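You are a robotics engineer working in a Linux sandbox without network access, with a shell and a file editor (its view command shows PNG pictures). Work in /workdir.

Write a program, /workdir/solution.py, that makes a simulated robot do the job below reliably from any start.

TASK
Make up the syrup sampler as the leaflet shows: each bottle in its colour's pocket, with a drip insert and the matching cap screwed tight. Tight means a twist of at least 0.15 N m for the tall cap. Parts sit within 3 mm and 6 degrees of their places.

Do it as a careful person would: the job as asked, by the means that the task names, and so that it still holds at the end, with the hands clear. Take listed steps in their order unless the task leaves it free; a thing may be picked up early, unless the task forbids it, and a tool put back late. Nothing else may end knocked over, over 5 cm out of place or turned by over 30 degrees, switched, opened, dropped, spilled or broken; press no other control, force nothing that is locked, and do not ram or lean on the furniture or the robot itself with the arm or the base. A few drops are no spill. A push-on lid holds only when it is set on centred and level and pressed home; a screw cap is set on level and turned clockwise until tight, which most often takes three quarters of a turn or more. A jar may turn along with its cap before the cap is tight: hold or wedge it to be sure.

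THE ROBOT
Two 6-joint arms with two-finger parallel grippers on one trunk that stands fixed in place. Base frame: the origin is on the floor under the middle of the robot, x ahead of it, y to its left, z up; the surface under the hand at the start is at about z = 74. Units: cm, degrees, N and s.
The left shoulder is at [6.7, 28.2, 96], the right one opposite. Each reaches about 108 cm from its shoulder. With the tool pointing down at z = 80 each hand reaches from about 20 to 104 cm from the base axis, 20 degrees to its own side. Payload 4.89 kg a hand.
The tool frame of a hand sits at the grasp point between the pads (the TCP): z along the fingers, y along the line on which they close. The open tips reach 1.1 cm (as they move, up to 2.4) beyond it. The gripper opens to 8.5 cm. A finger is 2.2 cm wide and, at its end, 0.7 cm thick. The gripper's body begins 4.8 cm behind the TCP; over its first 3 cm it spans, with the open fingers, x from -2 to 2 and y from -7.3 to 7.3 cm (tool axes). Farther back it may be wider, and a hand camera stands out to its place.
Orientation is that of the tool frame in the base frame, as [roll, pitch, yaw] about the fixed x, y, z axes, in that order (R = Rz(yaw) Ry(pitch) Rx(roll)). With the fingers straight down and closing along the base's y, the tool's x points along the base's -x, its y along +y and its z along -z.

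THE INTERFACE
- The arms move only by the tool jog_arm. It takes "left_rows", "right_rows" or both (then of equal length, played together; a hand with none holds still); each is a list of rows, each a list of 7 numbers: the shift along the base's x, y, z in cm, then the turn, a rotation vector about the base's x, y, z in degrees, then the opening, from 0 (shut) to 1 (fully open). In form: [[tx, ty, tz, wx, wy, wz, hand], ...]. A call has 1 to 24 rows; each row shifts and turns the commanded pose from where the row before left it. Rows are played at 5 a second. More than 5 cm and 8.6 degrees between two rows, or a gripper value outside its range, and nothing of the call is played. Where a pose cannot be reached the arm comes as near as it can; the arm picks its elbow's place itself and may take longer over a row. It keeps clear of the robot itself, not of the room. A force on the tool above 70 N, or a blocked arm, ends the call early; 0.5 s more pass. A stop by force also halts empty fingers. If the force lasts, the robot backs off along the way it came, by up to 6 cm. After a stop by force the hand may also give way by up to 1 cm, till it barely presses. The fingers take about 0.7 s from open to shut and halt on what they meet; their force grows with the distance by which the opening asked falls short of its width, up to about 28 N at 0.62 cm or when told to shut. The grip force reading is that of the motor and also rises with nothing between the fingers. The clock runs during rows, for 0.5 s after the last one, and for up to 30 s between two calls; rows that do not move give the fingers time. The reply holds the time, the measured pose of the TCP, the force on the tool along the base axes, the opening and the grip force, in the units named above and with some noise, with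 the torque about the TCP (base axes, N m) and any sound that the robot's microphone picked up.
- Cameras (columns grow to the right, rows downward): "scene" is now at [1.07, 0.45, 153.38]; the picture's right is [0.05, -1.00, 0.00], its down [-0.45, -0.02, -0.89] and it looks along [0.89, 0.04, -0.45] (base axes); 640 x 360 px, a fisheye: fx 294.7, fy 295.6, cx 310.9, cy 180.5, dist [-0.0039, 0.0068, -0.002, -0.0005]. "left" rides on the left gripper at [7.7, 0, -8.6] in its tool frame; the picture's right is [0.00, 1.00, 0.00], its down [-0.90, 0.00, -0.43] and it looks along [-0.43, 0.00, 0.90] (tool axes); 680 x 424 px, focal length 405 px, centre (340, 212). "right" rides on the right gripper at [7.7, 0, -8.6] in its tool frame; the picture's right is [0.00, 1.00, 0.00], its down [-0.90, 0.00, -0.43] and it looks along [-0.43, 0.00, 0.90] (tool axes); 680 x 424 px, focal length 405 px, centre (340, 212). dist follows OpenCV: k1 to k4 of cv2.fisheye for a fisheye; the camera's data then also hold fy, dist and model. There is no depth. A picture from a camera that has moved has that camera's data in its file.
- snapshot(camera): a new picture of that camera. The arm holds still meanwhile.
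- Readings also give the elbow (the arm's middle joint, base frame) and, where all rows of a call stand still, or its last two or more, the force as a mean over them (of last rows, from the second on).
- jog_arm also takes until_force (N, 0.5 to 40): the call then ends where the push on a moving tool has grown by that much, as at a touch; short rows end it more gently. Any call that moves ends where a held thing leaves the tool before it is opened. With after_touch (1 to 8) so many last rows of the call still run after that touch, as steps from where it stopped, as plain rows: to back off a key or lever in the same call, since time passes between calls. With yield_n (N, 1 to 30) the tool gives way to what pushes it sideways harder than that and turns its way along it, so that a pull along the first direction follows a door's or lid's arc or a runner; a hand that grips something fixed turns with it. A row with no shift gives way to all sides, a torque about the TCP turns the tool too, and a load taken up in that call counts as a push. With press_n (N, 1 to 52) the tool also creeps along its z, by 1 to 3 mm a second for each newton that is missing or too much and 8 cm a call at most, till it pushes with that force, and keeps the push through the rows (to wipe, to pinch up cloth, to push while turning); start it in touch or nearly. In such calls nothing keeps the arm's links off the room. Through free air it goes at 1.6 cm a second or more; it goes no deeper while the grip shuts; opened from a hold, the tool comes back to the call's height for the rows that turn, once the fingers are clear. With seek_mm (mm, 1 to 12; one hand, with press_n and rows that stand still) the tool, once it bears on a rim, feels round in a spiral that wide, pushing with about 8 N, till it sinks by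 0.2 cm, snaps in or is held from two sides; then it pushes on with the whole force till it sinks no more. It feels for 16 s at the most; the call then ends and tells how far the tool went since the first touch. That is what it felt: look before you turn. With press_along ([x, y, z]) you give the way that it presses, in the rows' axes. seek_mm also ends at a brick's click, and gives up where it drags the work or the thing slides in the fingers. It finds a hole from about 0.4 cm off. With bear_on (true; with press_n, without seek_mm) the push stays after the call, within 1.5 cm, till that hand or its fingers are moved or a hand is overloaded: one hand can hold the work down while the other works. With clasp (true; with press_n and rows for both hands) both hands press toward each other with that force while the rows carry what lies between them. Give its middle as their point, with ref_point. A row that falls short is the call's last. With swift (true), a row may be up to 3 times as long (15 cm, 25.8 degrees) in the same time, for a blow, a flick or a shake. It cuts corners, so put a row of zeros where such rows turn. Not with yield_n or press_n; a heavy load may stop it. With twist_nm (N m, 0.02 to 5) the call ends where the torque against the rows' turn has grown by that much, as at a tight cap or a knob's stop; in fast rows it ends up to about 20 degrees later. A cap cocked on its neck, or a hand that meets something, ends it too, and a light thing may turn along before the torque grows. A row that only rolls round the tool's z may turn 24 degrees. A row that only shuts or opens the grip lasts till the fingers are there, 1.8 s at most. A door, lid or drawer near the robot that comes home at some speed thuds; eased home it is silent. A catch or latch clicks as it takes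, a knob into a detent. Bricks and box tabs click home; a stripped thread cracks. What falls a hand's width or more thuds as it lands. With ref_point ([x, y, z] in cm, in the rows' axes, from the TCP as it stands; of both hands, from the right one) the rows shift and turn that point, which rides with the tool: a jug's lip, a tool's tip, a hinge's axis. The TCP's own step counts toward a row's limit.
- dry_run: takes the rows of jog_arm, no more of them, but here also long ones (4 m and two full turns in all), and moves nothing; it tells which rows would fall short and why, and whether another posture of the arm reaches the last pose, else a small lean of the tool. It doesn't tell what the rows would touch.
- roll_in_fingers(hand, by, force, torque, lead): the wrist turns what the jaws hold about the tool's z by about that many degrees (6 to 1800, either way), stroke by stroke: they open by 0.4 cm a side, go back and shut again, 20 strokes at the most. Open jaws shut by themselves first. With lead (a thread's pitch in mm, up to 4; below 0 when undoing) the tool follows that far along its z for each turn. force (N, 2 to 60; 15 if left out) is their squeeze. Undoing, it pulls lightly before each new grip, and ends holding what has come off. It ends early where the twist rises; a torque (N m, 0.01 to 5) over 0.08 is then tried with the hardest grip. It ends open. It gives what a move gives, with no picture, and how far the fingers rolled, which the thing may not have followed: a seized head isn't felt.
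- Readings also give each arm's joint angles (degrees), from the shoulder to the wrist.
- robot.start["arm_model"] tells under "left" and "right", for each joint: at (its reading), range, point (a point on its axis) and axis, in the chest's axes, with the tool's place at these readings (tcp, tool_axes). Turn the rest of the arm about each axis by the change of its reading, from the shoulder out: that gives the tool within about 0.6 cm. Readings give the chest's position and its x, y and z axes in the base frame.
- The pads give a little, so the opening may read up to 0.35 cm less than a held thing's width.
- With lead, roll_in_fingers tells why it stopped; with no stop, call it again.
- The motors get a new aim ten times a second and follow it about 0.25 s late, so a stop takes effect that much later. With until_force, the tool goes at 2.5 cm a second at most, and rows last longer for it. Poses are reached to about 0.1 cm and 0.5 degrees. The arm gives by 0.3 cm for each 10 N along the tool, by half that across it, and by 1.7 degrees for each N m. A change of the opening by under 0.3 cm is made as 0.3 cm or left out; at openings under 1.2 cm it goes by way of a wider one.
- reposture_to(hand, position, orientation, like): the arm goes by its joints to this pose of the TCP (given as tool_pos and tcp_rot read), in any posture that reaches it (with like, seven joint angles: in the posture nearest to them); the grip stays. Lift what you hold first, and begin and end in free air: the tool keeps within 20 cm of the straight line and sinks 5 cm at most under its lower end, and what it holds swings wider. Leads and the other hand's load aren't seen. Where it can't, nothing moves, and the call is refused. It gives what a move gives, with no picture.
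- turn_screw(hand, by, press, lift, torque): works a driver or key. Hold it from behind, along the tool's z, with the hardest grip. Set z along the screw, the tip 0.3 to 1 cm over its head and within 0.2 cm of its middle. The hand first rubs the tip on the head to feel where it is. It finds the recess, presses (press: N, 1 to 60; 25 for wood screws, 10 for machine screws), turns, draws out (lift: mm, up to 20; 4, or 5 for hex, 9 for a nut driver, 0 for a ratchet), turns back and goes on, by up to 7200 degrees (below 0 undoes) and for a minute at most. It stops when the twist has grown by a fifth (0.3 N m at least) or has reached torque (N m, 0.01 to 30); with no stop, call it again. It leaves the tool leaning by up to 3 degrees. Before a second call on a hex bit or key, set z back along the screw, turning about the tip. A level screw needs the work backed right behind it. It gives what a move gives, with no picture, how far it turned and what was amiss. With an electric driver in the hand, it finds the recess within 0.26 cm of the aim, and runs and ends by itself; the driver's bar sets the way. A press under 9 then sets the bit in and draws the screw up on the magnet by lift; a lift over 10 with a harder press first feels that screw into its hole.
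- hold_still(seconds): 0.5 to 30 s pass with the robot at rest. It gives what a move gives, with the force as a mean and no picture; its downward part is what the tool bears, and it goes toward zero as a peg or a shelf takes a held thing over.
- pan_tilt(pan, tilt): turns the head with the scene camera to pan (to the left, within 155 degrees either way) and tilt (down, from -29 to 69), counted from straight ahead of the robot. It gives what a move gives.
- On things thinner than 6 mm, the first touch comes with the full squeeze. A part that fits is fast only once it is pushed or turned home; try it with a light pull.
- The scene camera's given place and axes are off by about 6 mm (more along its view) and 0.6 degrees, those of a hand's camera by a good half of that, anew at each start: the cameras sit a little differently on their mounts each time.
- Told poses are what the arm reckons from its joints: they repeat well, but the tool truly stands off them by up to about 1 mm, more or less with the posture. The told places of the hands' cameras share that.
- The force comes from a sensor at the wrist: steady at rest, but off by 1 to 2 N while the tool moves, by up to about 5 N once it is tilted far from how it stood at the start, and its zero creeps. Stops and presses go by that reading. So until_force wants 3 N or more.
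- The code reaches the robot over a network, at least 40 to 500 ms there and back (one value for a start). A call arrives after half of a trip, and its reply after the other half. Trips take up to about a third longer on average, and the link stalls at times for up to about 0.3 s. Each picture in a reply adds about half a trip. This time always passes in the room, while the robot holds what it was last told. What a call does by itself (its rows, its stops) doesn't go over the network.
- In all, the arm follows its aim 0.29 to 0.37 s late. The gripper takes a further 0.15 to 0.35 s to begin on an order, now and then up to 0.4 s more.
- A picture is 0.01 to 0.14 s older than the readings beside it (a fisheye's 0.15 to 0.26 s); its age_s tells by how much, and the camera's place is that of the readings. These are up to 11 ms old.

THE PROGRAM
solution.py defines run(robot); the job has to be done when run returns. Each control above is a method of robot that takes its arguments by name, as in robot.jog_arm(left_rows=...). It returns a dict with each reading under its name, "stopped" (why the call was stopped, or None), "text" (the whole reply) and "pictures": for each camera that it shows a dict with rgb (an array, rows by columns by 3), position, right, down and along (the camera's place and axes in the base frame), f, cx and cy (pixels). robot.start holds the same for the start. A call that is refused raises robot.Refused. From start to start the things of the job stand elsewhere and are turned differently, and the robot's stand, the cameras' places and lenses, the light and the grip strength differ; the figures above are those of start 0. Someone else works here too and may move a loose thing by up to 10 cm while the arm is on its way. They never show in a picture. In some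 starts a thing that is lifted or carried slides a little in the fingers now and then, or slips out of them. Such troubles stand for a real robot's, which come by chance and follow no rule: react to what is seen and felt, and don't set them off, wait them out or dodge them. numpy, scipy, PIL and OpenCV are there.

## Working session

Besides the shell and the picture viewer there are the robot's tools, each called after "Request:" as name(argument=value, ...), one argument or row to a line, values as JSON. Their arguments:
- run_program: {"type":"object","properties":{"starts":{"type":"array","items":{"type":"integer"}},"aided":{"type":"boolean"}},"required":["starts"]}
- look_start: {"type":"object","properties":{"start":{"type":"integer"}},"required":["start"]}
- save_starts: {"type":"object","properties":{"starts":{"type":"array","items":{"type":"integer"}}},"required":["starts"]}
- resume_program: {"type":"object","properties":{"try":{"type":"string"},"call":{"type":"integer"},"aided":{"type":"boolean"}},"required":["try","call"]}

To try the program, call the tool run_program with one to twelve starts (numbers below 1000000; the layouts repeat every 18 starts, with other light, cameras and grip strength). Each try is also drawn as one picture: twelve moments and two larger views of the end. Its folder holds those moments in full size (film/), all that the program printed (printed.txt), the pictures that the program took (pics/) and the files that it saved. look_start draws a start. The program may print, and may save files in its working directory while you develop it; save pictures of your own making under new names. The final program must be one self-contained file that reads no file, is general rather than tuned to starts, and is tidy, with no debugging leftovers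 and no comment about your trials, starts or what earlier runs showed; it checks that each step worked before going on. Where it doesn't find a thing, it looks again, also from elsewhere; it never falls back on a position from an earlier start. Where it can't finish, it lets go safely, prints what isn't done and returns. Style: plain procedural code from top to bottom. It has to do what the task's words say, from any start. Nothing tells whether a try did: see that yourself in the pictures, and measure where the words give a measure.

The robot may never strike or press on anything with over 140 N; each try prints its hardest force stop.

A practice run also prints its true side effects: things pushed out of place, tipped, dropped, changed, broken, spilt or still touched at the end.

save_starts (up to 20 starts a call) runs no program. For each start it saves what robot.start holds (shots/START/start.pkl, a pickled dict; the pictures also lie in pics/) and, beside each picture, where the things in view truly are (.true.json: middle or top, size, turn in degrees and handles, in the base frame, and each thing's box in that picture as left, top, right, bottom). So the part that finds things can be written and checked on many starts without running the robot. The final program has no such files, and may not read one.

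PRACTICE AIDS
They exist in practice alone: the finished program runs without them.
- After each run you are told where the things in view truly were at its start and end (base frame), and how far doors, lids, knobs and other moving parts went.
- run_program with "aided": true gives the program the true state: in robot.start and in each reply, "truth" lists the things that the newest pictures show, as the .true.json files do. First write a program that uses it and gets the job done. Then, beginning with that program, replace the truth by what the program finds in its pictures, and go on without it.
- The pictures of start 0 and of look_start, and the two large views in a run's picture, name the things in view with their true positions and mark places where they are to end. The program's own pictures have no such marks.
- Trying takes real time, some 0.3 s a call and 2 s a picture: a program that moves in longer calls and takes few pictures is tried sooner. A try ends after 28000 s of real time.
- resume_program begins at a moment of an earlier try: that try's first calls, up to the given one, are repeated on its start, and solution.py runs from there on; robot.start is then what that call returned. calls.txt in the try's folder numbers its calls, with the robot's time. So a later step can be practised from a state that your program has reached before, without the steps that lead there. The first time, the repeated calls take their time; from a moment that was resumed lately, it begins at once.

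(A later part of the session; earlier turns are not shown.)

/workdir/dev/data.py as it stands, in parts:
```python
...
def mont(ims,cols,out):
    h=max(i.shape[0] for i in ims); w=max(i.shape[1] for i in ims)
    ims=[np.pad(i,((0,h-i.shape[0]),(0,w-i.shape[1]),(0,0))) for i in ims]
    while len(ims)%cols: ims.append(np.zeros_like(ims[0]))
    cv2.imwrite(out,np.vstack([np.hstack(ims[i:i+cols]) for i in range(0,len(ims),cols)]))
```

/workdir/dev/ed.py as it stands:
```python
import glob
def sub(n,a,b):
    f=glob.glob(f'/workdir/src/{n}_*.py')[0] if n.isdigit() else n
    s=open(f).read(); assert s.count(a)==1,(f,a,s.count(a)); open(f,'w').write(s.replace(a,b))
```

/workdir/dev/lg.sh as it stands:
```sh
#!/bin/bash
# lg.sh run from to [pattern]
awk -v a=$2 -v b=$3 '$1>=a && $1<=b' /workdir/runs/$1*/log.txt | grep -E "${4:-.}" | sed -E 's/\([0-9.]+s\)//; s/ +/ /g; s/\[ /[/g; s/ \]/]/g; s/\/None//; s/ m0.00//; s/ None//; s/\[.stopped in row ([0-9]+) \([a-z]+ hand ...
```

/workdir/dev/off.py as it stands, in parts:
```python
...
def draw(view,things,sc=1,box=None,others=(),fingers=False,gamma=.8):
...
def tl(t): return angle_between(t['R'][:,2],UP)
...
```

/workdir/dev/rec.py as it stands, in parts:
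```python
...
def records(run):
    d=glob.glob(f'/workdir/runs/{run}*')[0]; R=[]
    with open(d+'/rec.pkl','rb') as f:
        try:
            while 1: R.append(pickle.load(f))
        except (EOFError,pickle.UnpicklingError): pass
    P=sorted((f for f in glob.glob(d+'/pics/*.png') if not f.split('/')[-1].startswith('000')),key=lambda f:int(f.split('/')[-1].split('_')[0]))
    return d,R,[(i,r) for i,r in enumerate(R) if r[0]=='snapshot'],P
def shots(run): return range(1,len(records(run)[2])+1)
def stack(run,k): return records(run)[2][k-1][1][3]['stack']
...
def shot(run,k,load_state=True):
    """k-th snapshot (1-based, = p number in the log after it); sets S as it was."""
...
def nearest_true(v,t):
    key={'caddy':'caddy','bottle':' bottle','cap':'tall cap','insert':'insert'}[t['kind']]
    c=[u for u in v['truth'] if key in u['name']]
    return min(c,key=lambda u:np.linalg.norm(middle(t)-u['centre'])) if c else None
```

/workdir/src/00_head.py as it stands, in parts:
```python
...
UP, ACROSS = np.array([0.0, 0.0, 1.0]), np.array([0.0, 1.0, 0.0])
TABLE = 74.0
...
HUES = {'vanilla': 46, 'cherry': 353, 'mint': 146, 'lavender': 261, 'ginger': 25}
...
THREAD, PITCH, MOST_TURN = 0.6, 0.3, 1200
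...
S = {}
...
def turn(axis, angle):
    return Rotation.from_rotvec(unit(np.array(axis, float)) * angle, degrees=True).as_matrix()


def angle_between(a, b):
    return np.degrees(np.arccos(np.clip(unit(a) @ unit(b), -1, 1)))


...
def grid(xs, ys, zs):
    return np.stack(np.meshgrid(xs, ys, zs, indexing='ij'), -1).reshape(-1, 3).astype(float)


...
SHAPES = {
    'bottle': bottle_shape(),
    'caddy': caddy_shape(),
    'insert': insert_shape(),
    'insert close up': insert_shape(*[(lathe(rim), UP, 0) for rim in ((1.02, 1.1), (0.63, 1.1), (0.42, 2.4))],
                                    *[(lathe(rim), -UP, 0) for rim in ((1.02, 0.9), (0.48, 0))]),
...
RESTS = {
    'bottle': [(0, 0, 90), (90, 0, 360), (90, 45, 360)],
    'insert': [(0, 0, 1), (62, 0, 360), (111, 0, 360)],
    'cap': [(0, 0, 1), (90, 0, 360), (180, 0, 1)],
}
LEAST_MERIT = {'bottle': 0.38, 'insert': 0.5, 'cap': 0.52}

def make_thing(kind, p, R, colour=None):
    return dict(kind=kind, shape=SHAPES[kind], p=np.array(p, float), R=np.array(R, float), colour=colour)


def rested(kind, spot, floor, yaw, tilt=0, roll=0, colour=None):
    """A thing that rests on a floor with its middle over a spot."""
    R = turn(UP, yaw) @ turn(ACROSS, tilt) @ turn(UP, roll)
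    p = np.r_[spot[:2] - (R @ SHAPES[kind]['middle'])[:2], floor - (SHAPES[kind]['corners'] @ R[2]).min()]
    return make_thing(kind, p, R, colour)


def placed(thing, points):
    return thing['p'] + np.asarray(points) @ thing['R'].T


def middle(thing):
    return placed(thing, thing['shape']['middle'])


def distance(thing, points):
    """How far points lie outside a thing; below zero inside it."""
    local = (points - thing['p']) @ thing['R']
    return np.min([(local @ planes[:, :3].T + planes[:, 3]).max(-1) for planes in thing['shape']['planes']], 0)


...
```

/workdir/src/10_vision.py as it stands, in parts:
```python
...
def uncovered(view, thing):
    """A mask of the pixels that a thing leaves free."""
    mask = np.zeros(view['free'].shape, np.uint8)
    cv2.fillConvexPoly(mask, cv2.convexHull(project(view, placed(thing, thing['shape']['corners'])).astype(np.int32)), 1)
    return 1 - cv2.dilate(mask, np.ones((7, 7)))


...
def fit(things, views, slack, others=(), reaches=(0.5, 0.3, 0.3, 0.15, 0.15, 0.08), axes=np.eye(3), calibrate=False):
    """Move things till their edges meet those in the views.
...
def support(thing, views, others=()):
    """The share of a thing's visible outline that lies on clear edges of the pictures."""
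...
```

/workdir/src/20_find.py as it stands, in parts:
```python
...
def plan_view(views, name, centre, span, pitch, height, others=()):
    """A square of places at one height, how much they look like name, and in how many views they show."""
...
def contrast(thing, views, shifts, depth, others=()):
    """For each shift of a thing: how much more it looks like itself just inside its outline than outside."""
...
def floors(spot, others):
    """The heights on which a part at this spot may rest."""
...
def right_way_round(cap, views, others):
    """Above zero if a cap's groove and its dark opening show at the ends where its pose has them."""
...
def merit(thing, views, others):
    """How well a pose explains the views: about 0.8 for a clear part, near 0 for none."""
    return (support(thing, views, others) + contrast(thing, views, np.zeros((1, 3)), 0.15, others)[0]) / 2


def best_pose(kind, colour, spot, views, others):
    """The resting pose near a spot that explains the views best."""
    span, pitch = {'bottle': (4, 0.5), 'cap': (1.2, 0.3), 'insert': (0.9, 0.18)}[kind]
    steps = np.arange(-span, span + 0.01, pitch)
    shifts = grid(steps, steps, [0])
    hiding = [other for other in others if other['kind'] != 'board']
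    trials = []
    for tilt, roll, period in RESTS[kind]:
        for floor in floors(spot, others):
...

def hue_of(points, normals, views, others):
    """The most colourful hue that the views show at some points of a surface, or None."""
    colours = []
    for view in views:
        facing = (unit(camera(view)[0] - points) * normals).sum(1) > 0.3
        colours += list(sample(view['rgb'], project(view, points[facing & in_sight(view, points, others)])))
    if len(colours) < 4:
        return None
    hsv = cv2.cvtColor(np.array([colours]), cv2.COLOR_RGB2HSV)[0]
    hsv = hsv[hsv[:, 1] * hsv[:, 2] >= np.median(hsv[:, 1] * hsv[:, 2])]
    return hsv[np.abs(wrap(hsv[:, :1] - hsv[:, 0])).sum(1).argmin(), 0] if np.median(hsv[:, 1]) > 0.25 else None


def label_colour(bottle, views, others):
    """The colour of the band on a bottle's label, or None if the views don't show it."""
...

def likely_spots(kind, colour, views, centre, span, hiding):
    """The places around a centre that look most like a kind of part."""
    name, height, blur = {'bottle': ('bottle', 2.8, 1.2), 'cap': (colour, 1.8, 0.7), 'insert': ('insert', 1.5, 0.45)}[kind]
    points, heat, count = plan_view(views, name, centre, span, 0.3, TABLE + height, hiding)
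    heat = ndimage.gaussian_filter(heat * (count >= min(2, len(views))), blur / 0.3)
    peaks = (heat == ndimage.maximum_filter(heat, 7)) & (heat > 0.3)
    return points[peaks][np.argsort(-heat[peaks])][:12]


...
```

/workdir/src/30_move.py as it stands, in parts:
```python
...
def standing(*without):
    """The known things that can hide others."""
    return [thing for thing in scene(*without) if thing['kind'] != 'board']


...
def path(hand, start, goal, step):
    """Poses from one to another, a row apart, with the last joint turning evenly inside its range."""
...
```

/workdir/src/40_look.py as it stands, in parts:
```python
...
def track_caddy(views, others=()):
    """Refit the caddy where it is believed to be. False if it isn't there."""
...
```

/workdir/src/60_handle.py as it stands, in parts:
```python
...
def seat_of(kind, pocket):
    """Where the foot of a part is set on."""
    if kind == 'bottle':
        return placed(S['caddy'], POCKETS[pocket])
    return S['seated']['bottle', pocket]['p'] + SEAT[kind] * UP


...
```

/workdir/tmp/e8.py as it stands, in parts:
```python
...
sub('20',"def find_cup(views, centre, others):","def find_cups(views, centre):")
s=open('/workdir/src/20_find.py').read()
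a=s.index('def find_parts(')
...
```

```bash
cd /workdir; cat > /tmp/t3.py <<'EOF'
exec(open('/workdir/dev/rec.py').read())
for d in sorted(glob.glob('/workdir/runs/01[1-7]*')):
    run=d.split('/')[-1]
    if not os.path.exists(d+'/log.txt'): continue
    for l in open(d+'/log.txt'):
        if 'SETBACK the part slipped' in l:
            n=int(l.split()[0]); R=records(run)[1]
            for i in (n-1,):
                nm,kw,r,st=R[i]; h='left' if 'left_rows' in kw else 'right'
                print(run,n,l.split('@')[1].strip(),r[h+'_tool_pos'],len(kw[h+'_rows']),str(r['stopped'])[:70])
    records.cache_clear()
EOF
sed -i '1a import os' /tmp/t3.py; python3 /tmp/t3.py; W=170 dev/lg.sh 017_start143 371 460 | cut -c1-150
```

```text
015_start109 304 hover>travel>glide>follow [88.61, -25.31, 90.57] 24 stopped in row 7 (right hand): the held thing left the tool; the comma
015_start109 525 land>travel>glide>follow [73.58, -28.32, 79.72] 21 stopped in row 14 (right hand): the held thing left the tool; the comm
015_start109 545 land>travel>glide>follow [74.79, -25.33, 80.24] 19 stopped in row 11 (right hand): the held thing left the tool; the comm
015_start110 443 hover>travel>glide>follow [79.64, -16.55, 88.7] 17 stopped in row 5 (right hand): the held thing left the tool; the comma
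015_start115 190 hover>travel>glide>follow [75.34, 30.54, 92.64] 24 stopped in row 5 (left hand): the held thing left the tool; the comman
015_start116 563 hover>travel>glide>follow [59.03, -5.06, 89.96] 19 stopped in row 14 (right hand): the held thing left the tool; the comm
015_start119 425 land>travel>glide>follow [77.78, -33.86, 80.39] 10 stopped in row 10 (right hand): the held thing left the tool; the comm
016_start123 280 hover>travel>glide>follow [73.28, -18.15, 90.73] 20 stopped in row 10 (right hand): the held thing left the tool; the comm
016_start135 223 hover>travel>glide>follow [76.17, -17.96, 90.7] 17 stopped in row 11 (right hand): the held thing left the tool; the comm
017_start144 206 hover>travel>glide>follow>follow [82.57, 42.54, 92.62] 23 stopped in row 5 (left hand): the held thing left the tool; the comman
 371 p115 961.5 DROP insert [79.2 0.55 90.76] 21 25
 372 p115 963.5 SETBACK the part was dropped @ hover>travel>glide>follow
 372 p115 963.5 recover 
 378 p117 975.4 check_caddy -> caddy [70.08 6.95 75.7] tilt 0 [err [0.08 -0.05 0.] tilt 0] 
 389 p122 1004.0 SETBACK the insert is not to be seen in its place @ examine
 389 p122 1004.0 recover 
 395 p124 1016.7 check_caddy -> caddy [70.11 6.94 75.7] tilt 0 [err [0.11 -0.06 0.] tilt 0] 
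 407 p129 1045.7 inspect -> insert [91.54 -34.26 75.2] tilt 0 m0.92 [err [0.04 -0.06 0.] tilt 0] was [91.52 -34.33 75.2]; loose 9 
 407 p129 1045.7 pick insert right cost 0.0 slant 0 lean 0 roll -4 open 2.5
 410 p130 1053.3 creep -> 0.05 F [0.8 -0.3 0.6] 
 412 p130 1057.3 pick -> p [-0. 0. 3.71] [0. 0. -1.] o 1.24 [err [0.03 -0.03 2.5] tilt 0] 
 413 p131 1057.3 held True p [0.01 0.01 3.71] [-0. 0. -1.] o 1.24 [err [0.03 -0.02 0.1] tilt 0] sup 0.45 
 413 p131 1057.3 set_in 4 ginger
 420 p133 1074.9 held True p [-0.01 0. 3.82] [-0.03 0. -1.] o 1.24 [err [0. 0.01 -0.07] tilt 0] sup 0.47 
 420 p133 1074.9 hover -> roll -93 bottle/ginger [79.21 0.45 79.1] tilt 0 [err [0.01 -0.05 0.] tilt 0 gin] 
 421 p133 1074.9 . {'uf': 4} [79.24, 0.34, 88.94] roll -93.7 F [0.4, -0.6, 1.5] T [-0.02, 0.07, 0.02] o 1.24  STOP7 the force on the tool changed 
 422 p133 1080.0 creep -> 2.75 F [0.8 -0.7 1.] 
 431 p135 1099.6 held True p [-0.01 0.01 3.82] [-0.03 0. -1.] o 1.24 [err [-0.02 -0.05 -0.1] tilt 2] sup 0.49 
 431 p135 1099.6 hover -> roll -94 bottle/ginger [79.24 0.45 79.1] tilt 0 [err [0.04 -0.05 0.] tilt 0 gin] 
 432 p135 1099.6 . {'uf': 4} [79.33, 0.34, 88.9] roll -93.9 F [1.5, 0.1, -0.3] T [-0.02, 0.22, 0.01] o 1.24  STOP7 the force on the tool changed 
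 433 p135 1104.8 creep -> 2.74 F [1.4 0.2 -0.2] 
 442 p137 1124.4 held True p [0. 0. 3.82] [-0.04 0. -1.] o 1.24 [err [0.02 -0.06 -0.07] tilt 2] sup 0.69 
 442 p137 1124.4 hover -> roll -94 bottle/ginger [79.19 0.43 79.1] tilt 0 [err [0.09 -0.07 0.] tilt 0 gin] 
 443 p137 1124.4 . {'uf': 4} [79.29, 0.31, 88.64] roll -94.2 F [0.5, 0.1, 1.2] T [-0.04, 0.09, 0.02] o 1.24  STOP8 the force on the tool changed 
 444 p137 1129.7 creep -> 2.45 F [0.6 0.1 0.5] 
 453 p139 1149.3 held True p [0.06 0. 3.7] [-0.03 0. -1.] o 1.24 [err [0.01 -0.05 0.06] tilt 1] sup 0.68 
 453 p139 1149.3 hover -> roll -94 bottle/ginger [79.2 0.45 79.1] tilt 0 [err [0. -0.05 0.] tilt 0 gin] 
 454 p139 1149.3 . {'uf': 4} [79.26, 0.37, 88.65] roll -94.0 F [1.1, -0.5, 1.7] T [0.05, 0.19, 0.02] o 1.24  STOP8 the force on the tool changed 
 455 p139 1154.8 creep -> 2.56 F [1.1 -0.3 0.7] 
 456 p139 1156.4 SETBACK the insert does not go in @ set_in
 456 p139 1156.4 recover 
 457 p140 1156.4 held True p [0.06 0.01 3.7] [-0.03 0. -1.] o 1.24 [err [0.02 -0.04 0.02] tilt 2] sup 0.69 
 457 p140 1156.4 land [68.92 -6.53 74.48] tilt 62
 459 p141 1162.6 held True p [0.09 0.01 3.7] [-0.05 0. -1.] o 1.24 [err [-0.06 -0.03 0.05] tilt 61] sup 0.63 
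 460 p141 1162.6 . {'uf': 3} [66.13, -4.92, 76.36] roll -130.1 F [-3.1, -1.4, -1.8] T [-0.04, -0.53, 0.34] o 1.24  STOP11 the force on the tool change
```

```bash
cd /workdir; cat > dev/v1.py <<'EOF'
exec(open('/workdir/dev/rec.py').read())
# v1.py run:pic ... ; montage with the model drawn
T=[]
for a in sys.argv[1:]:
    run,k=a.split(':'); v=shot(run,int(k)); T.append(cv2.resize(draw(v,S['loose'] if 'loose' in S else [],1),None,fx=.68,fy=.68,interpolation=cv2.INTER_AREA))
mont(T,3,'/workdir/tmp/a.png')
EOF
for r in 146:256 139:141 138:470 143:389; do grep -E "^ *${r#*:} " runs/017_start${r%:*}/log.txt | head -1 | cut -c1-60; done; python3 dev/v1.py 017_start146:79 017_start146:80 017_start139:44 017_start138:143 017_start138:144 017_start143:122
```

```text
 256 p82   647.2    SETBACK the bottle is not to be seen in 
 141 p47   333.9    SETBACK the bottle is not to be seen in 
 470 p154 1176.7    inspect -> insert/None [72.06  2.51 75.0
 389 p122 1004.0    SETBACK the insert is not to be seen in 
```

View /workdir/tmp/a.png

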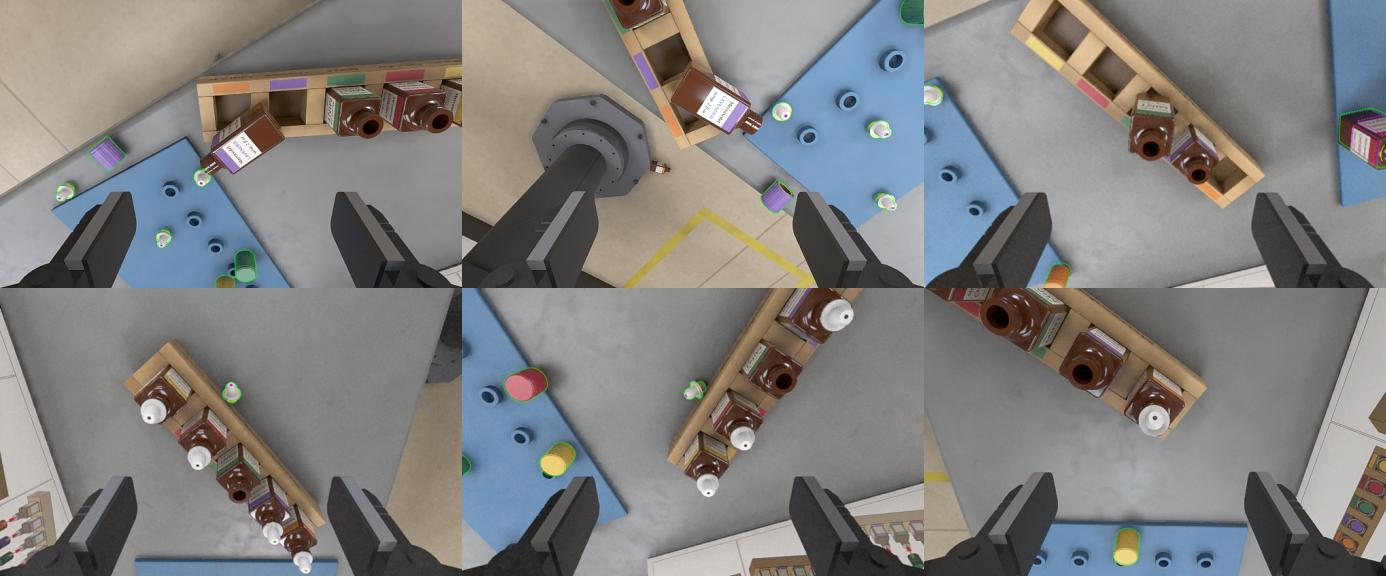

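```bash
cd /workdir; cat > dev/x1.py <<'EOF'
exec(open('/workdir/dev/rec.py').read())
# examine scores, with truth
import collections
A=collections.defaultdict(list)
for d in sorted(glob.glob('/workdir/runs/01[567]*'))[int(sys.argv[1])::2]:
    run=d.split('/')[-1]; ks=[k for k in shots(run) if 'examine' in stack(run,k)]
    for k in ks[::2]:
        if k+1 not in ks: continue
        V=[shot(run,k),shot(run,k+1)]; sd=S['seated']
        kind=next(kd for kd in ('bottle','insert','cap') if kd=='cap' or any((kd,i) not in sd for i in range(5)))
        if kind!='bottle' and any(('bottle',i) not in sd for i in range(5)): continue
        top=V[0]['p']+7*V[0]['R'][:,2]; pocket=min(range(5),key=lambda i:np.linalg.norm((seat_of('bottle',i)-top)[:2]))
        if (kind,pocket) in sd: continue
        sunk=(kind=='cap')*THREAD*UP; colour=None if kind=='insert' else S['colours'][pocket]
        if not track_caddy(V,[make_thing(kind, seat_of(kind, pocket), S['caddy']['R'], colour)]): continue
        due=make_thing(kind, seat_of(kind, pocket) - sunk, S['caddy']['R'], colour)
        trials=[dict(due,p=due['p']+lift*UP) for lift in (0,.6)]
        for part in trials:
            fit([part], V, [0.3, 0.3, 0.3, 4, 4, 2], standing(), reaches=(0.5, 0.5, 0.3, 0.3, 0.15, 0.15, 0.08)); part['s']=support(part,V,standing()); part['m']=merit(part,V,standing())
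        part=max(trials,key=lambda t:t['s']); u=nearest_true(V[1],due) or nearest_true(V[0],due)
        ok=bool(u) and np.linalg.norm(middle(due)-u['centre'])<.3 and u['tilt']<6
        A[kind,ok].append((part['s'],part['m']))
        if ok and part['s']<.66 or not ok and (part['s']>.4 or u and np.linalg.norm(middle(due)-u['centre'])<1.5): print(run,k,kind,ok,f"s{part['s']:.2f} m{part['m']:.2f}",middle(part)-middle(due),round(tl(part)),u and (u['centre']-middle(due),u['tilt']),flush=True)
    records.cache_clear()
for k in sorted(A): print(k,len(A[k]),np.percentile(A[k],[0,5,50,95,100],axis=0).T.round(2).tolist())
EOF
(python3 dev/x1.py 0 > /tmp/o0 2>&1 &  python3 dev/x1.py 1 > /tmp/o1 2>&1; wait); cat /tmp/o0 /tmp/o1 | cut -c1-150 | head -70
```

```text
016_start122 74 insert True s0.64 m0.80 [-0.05  0.01  0.16] 0 (array([-0.09,  0.02,  0.  ]), 0)
016_start122 82 insert True s0.62 m0.80 [-0.01 -0.01  0.1 ] 1 (array([-0.06, -0.04,  0.  ]), 0)
016_start122 90 insert True s0.60 m0.78 [0.   0.05 0.15] 0 (array([0.  , 0.08, 0.  ]), 0)
016_start122 98 insert True s0.61 m0.78 [-0.04  0.06  0.12] 0 (array([-0.04,  0.03,  0.  ]), 0)
016_start122 106 insert True s0.64 m0.80 [-0.01 -0.01  0.12] 0 (array([-0.04,  0.  ,  0.  ]), 0)
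016_start135 77 insert False s0.46 m0.32 [-0.03 -0.02 -0.13] 2 (array([ 12.59, -25.58,  -7.7 ]), 0)
017_start141 85 insert False s0.40 m0.19 [ 0.02  0.01 -0.25] 1 (array([ 10.33, -18.75,  -8.  ]), 112)
017_start141 133 insert False s0.43 m0.28 [-0.01 -0.03 -0.12] 1 (array([4.7 , 2.89, 0.  ]), 0)
017_start143 121 insert False s0.55 m0.59 [0.04 0.3  0.61] 3 (array([0.02, 0.43, 0.4 ]), 30)
('bottle', False) 8 [[0.18, 0.19, 0.24, 0.37, 0.38], [0.07, 0.08, 0.14, 0.21, 0.21]]
('bottle', True) 75 [[0.7, 0.71, 0.76, 0.8, 0.82], [0.56, 0.57, 0.66, 0.7, 0.71]]
('cap', False) 2 [[0.14, 0.14, 0.16, 0.18, 0.18], [0.07, 0.07, 0.08, 0.09, 0.09]]
('cap', True) 59 [[0.79, 0.83, 0.91, 0.94, 0.95], [0.81, 0.83, 0.93, 0.96, 0.96]]
('insert', False) 5 [[0.4, 0.4, 0.43, 0.53, 0.55], [0.19, 0.2, 0.28, 0.53, 0.59]]
('insert', True) 64 [[0.6, 0.64, 0.79, 0.86, 0.89], [0.78, 0.8, 0.87, 0.91, 0.92]]
015_start109 101 insert False s0.42 m0.25 [-0.   -0.05 -0.04] 1 (array([-3.99,  4.26,  0.  ]), 0)
016_start123 93 insert False s0.41 m0.25 [-0.04 -0.06 -0.07] 2 (array([4.73, 2.87, 0.  ]), 0)
016_start129 205 insert True s0.63 m0.80 [-0.   -0.01  0.09] 1 (array([ 0.  , -0.02, -0.  ]), 0)
017_start142 166 insert False s0.42 m0.28 [-0.05 -0.02 -0.03] 2 (array([-3.7 , -4.28, -0.  ]), 0)
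017_start144 126 insert True s0.65 m0.81 [-0.02 -0.01  0.16] 0 (array([-0.07, -0.02, -0.  ]), 0)
017_start147 132 insert True s0.65 m0.81 [-0.03  0.02  0.14] 0 (array([0.02, 0.06, 0.  ]), 0)
('bottle', False) 6 [[0.16, 0.16, 0.2, 0.23, 0.23], [0.06, 0.07, 0.1, 0.11, 0.11]]
('bottle', True) 69 [[0.68, 0.71, 0.76, 0.8, 0.82], [0.53, 0.56, 0.66, 0.72, 0.73]]
('cap', False) 2 [[0.24, 0.24, 0.25, 0.25, 0.25], [0.12, 0.12, 0.12, 0.12, 0.12]]
('cap', True) 51 [[0.78, 0.84, 0.92, 0.95, 0.95], [0.81, 0.84, 0.93, 0.96, 0.96]]
('insert', False) 6 [[0.36, 0.37, 0.41, 0.42, 0.42], [0.17, 0.18, 0.23, 0.27, 0.28]]
('insert', True) 62 [[0.63, 0.66, 0.79, 0.87, 0.89], [0.8, 0.82, 0.88, 0.92, 0.93]]
```

```bash
cd /workdir; cp -r src /tmp/src_before_astray; cat > /tmp/e4.py <<'EOF'
import sys; sys.path.insert(0,'dev')
from ed import sub
s=open('src/20_find.py').read()
a=s.index('def best_pose('); b=s.index('def hue_of(')
s=s[:a]+'''def best_pose(guesses, shifts, slack, views, hiding):
    """Of some guessed poses of a part, each tried at all shifts, the one that explains the views best."""
    pitch, trials, chosen = np.linalg.norm(shifts[1] - shifts[0]), [], []
    for thing in guesses:
        scores = contrast(thing, views, shifts, pitch, hiding)
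        trials.append((scores.max(), dict(thing, p=thing['p'] + shifts[scores.argmax()])))
    trials.sort(key=lambda trial: -trial[0])
    if trials[0][0] < 0.15:
        return None
    for score, thing in trials:
        alike = [other for other in chosen
                 if angle_between(thing['R'][:, 2], other['R'][:, 2]) < 35 and abs(middle(thing)[2] - middle(other)[2]) < 0.3]
        if score > 0.7 * trials[0][0] and len(chosen) < 6 and not alike:
            chosen.append(thing)
    for thing in chosen:
        fit([thing], views, slack, hiding)
        thing['merit'] = merit(thing, views, hiding)
    best = max(chosen, key=lambda thing: thing['merit'])
    leaning = dict(best)
    fit([leaning], views, FREELY, hiding, reaches=(0.8, 0.8, 0.8, 0.5, 0.5, 0.3, 0.15, 0.08))
    leaning['merit'] = merit(leaning, views, hiding)
    if leaning['merit'] > best['merit'] + 0.1:
        best = leaning
    if best['kind'] == 'cap' and right_way_round(best, views, hiding) < 0:
        best.update(p=placed(best, [0, 0, 3.1]), R=best['R'] * [1, -1, -1])
        fit([best], views, slack, hiding, reaches=(0.15, 0.08))
    return best if best['merit'] > LEAST_MERIT[best['kind']] else None


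def resting_pose(kind, colour, spot, views, others):
    """The part that rests on the table, a board or the caddy near a spot, or None."""
    span, pitch = {'bottle': (4, 0.5), 'cap': (1.2, 0.3), 'insert': (0.9, 0.18)}[kind]
    steps = np.arange(-span, span + 0.01, pitch)
    guesses = [rested(kind, spot, floor, yaw, tilt, roll, colour)
               for tilt, roll, period in RESTS[kind] for floor in floors(spot, others) for yaw in range(0, period, 15)]
    hiding = [other for other in others if other['kind'] != 'board']
    return best_pose(guesses, grid(steps, steps, [0]), [1, 1, 0.1, 2, 2, 20], views, hiding)


def any_pose(kind, colour, spot, views, hiding):
    """The part that lies around a spot in whatever way, or None."""
    steps, guesses = {'bottle': 0.7, 'cap': 0.3, 'insert': 0.25}[kind] * np.arange(-3, 4), []
    for tilt in range(0, 181, 20):
        for yaw in np.linspace(0, 360, 1 + int(17 * np.sin(np.radians(tilt))), endpoint=False):
            for roll in (0, 30, 60) if kind == 'bottle' else (0,):
                R = turn(UP, yaw) @ turn(ACROSS, tilt) @ turn(UP, roll)
                guesses.append(make_thing(kind, spot - R @ SHAPES[kind]['middle'], R, colour))
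    return best_pose(guesses, grid(steps, steps, steps), FREELY, views, hiding)


'''+s[b:]
a=s.index('def likely_spots(')
s=s[:a]+'''def likely_spots(kind, colour, views, centre, span, heights, hiding):
    """The places around a centre, at some heights over the table, that look most like a kind of part."""
    name, blur = {'bottle': ('bottle', 1.2), 'cap': (colour, 0.7), 'insert': ('insert', 0.45)}[kind]
    layers = [plan_view(views, name, centre, span, 0.3, TABLE + height, hiding) for height in heights]
    points, heat, count = map(np.array, zip(*layers))
    heat = ndimage.gaussian_filter(heat * (count >= min(2, len(views))), blur / np.array([0.7, 0.3, 0.3]))
    peaks = (heat == ndimage.maximum_filter(heat, 7)) & (heat > 0.3)
    return points[peaks][np.argsort(-heat[peaks])][:12]


def find_parts(views, centre, span, others):
    """Resting bottles, caps and inserts around a centre that the other things don't account for."""
    found, barren = [], []
    for kind, colour, height in [('bottle', None, 2.8)] * 2 + [('cap', colour, 1.8) for colour in HUES] + [('insert', None, 1.5)]:
        hiding = [other for other in others + found if other['kind'] != 'board']
        for spot in likely_spots(kind, colour, views, centre, span, [height], hiding):
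            if any(distance(other, spot) < 0.2 for other in others + found) or (kind, *spot) in barren:
                continue
            thing = resting_pose(kind, colour, spot, views, others + found)
            if thing and all(distance(other, middle(thing)) > 0.3 for other in hiding + found):
                thing['colour'] = label_colour(thing, views, hiding) if kind == 'bottle' else colour
                found.append(thing)
            elif kind == 'bottle':
                barren.append((kind, *spot))
    return found


def find_astray(kind, colour, views, centre, span, hiding):
    """A part around a centre that lies on other things or leans on them, or None."""
    alike = [other for other in hiding if other['kind'] == kind]
    rest = [dict(view, free=view['free'] * np.prod([uncovered(view, other) for other in alike], 0, np.float32)) for view in views]
    spots = likely_spots(kind, colour, rest, centre, span, np.arange(1, 12, 0.7), hiding)
    for spot in [spot for spot in spots if all(distance(other, spot) > 0.3 for other in hiding)][:4]:
        thing = any_pose(kind, colour, spot, views, hiding)
        if thing and all(distance(other, placed(thing, thing['shape']['corners'])).min() > -1.3
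                         and distance(other, middle(thing)) > 0.2 for other in hiding):
            return dict(thing, colour=label_colour(thing, views, hiding) if kind == 'bottle' else colour)
    return None


'''
open('src/20_find.py','w').write(s)
sub('00',"LEAST_MERIT = {","FREELY = [1, 1, 0.5, 20, 20, 20]\nLEAST_MERIT = {")
EOF
python3 /tmp/e4.py; cat > dev/y1.py <<'EOF'
exec(open('/workdir/dev/rec.py').read())
# astray finder on the wide looks of recover
for a in sys.argv[1:]:
    run,kind,lo,hi=a.split(':')
    ks=[k for k in shots(run) if int(lo)<=k<=int(hi) and stack(run,k)[-4] in('recover','search') and stack(run,k)[-3]=='look_around']
    for k in ks[::3]:
        V=[shot(run,j) for j in (k,k+1,k+2)]; shot(run,k+3); c=np.mean([v['p'] for v in V],0)*[1,1,0]+TABLE*UP; t0=time.process_time()
        have=[t['colour'] for t in list(S['seated'].values())+S['loose'] if t['kind']==kind]
        for colour in ([c for c in HUES if c not in have] if kind=='cap' else [None]):
            f=find_astray(kind,colour,V,c,20,standing()); u=f and nearest_true(dict(truth=[u for v in V for u in v['truth']]),f)
            print(run,k,len(have),colour,f and (middle(f),round(tl(f)),round(f['merit'],2),f['colour']),u and (middle(f)-u['centre'],u['tilt']),f'{time.process_time()-t0:.0f}s',flush=True)
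    records.cache_clear()
EOF
(python3 dev/y1.py 017_start139:bottle:40:90 017_start146:bottle:30:90 017_start148:bottle:80:100 > /tmp/o0 2>&1 & python3 dev/y1.py 017_start143:insert:115:128 017_start141:insert:80:135 017_start147:cap:137:165 > /tmp/o1 2>&1; wait); cat /tmp/o0 /tmp/o1
```

```text
017_start139 43 4 None (array([59.44,  8.39, 81.72]), 0, 0.55, None) (array([-0.06, -0.01,  0.02]), 0) 6s
017_start139 50 4 None (array([59.42,  8.42, 81.69]), 1, 0.55, None) (array([-0.08,  0.02, -0.01]), 0) 6s
017_start139 76 3 None (array([49.73,  3.18, 81.68]), 0, 0.53, 'vanilla') (array([-0.07, -0.02, -0.02]), 0) 6s
017_start139 83 3 None (array([49.73,  3.19, 81.67]), 0, 0.53, 'vanilla') (array([-0.07, -0.01, -0.03]), 0) 6s
017_start139 86 3 None None None 1s
017_start139 89 3 None None None 1s
017_start146 35 4 None None None 14s
017_start146 42 4 None None None 12s
017_start146 78 3 None (array([61.5 , -6.98, 79.23]), 91, 0.64, 'lavender') (array([0.1 , 0.02, 0.03]), 90) 9s
017_start146 85 3 None (array([61.6 , -3.61, 78.49]), 15, 0.39, 'ginger') (array([ 0.2 ,  3.39, -0.71]), 90) 5s
017_start146 88 3 None None None 1s
017_start148 88 4 None (array([72.91,  4.95, 81.57]), 6, 0.45, 'cherry') (array([-0.09, -0.15, -0.13]), 0) 5s
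017_start148 95 4 None (array([72.9 ,  4.95, 81.63]), 6, 0.45, 'cherry') (array([-0.1 , -0.15, -0.07]), 0) 5s
017_start148 98 4 None None None 1s
017_start143 118 4 None (array([79.25,  0.82, 84.17]), 30, 0.87, None) (array([ 0.05, -0.08,  0.07]), 30) 6s
017_start143 125 4 None (array([79.25,  0.82, 84.16]), 30, 0.88, None) (array([ 0.05, -0.08,  0.06]), 30) 6s
017_start141 82 5 None None None 6s
017_start141 89 5 None None None 6s
017_start141 114 5 None None None 5s
017_start141 121 5 None None None 5s
017_start141 130 5 None None None 5s
```

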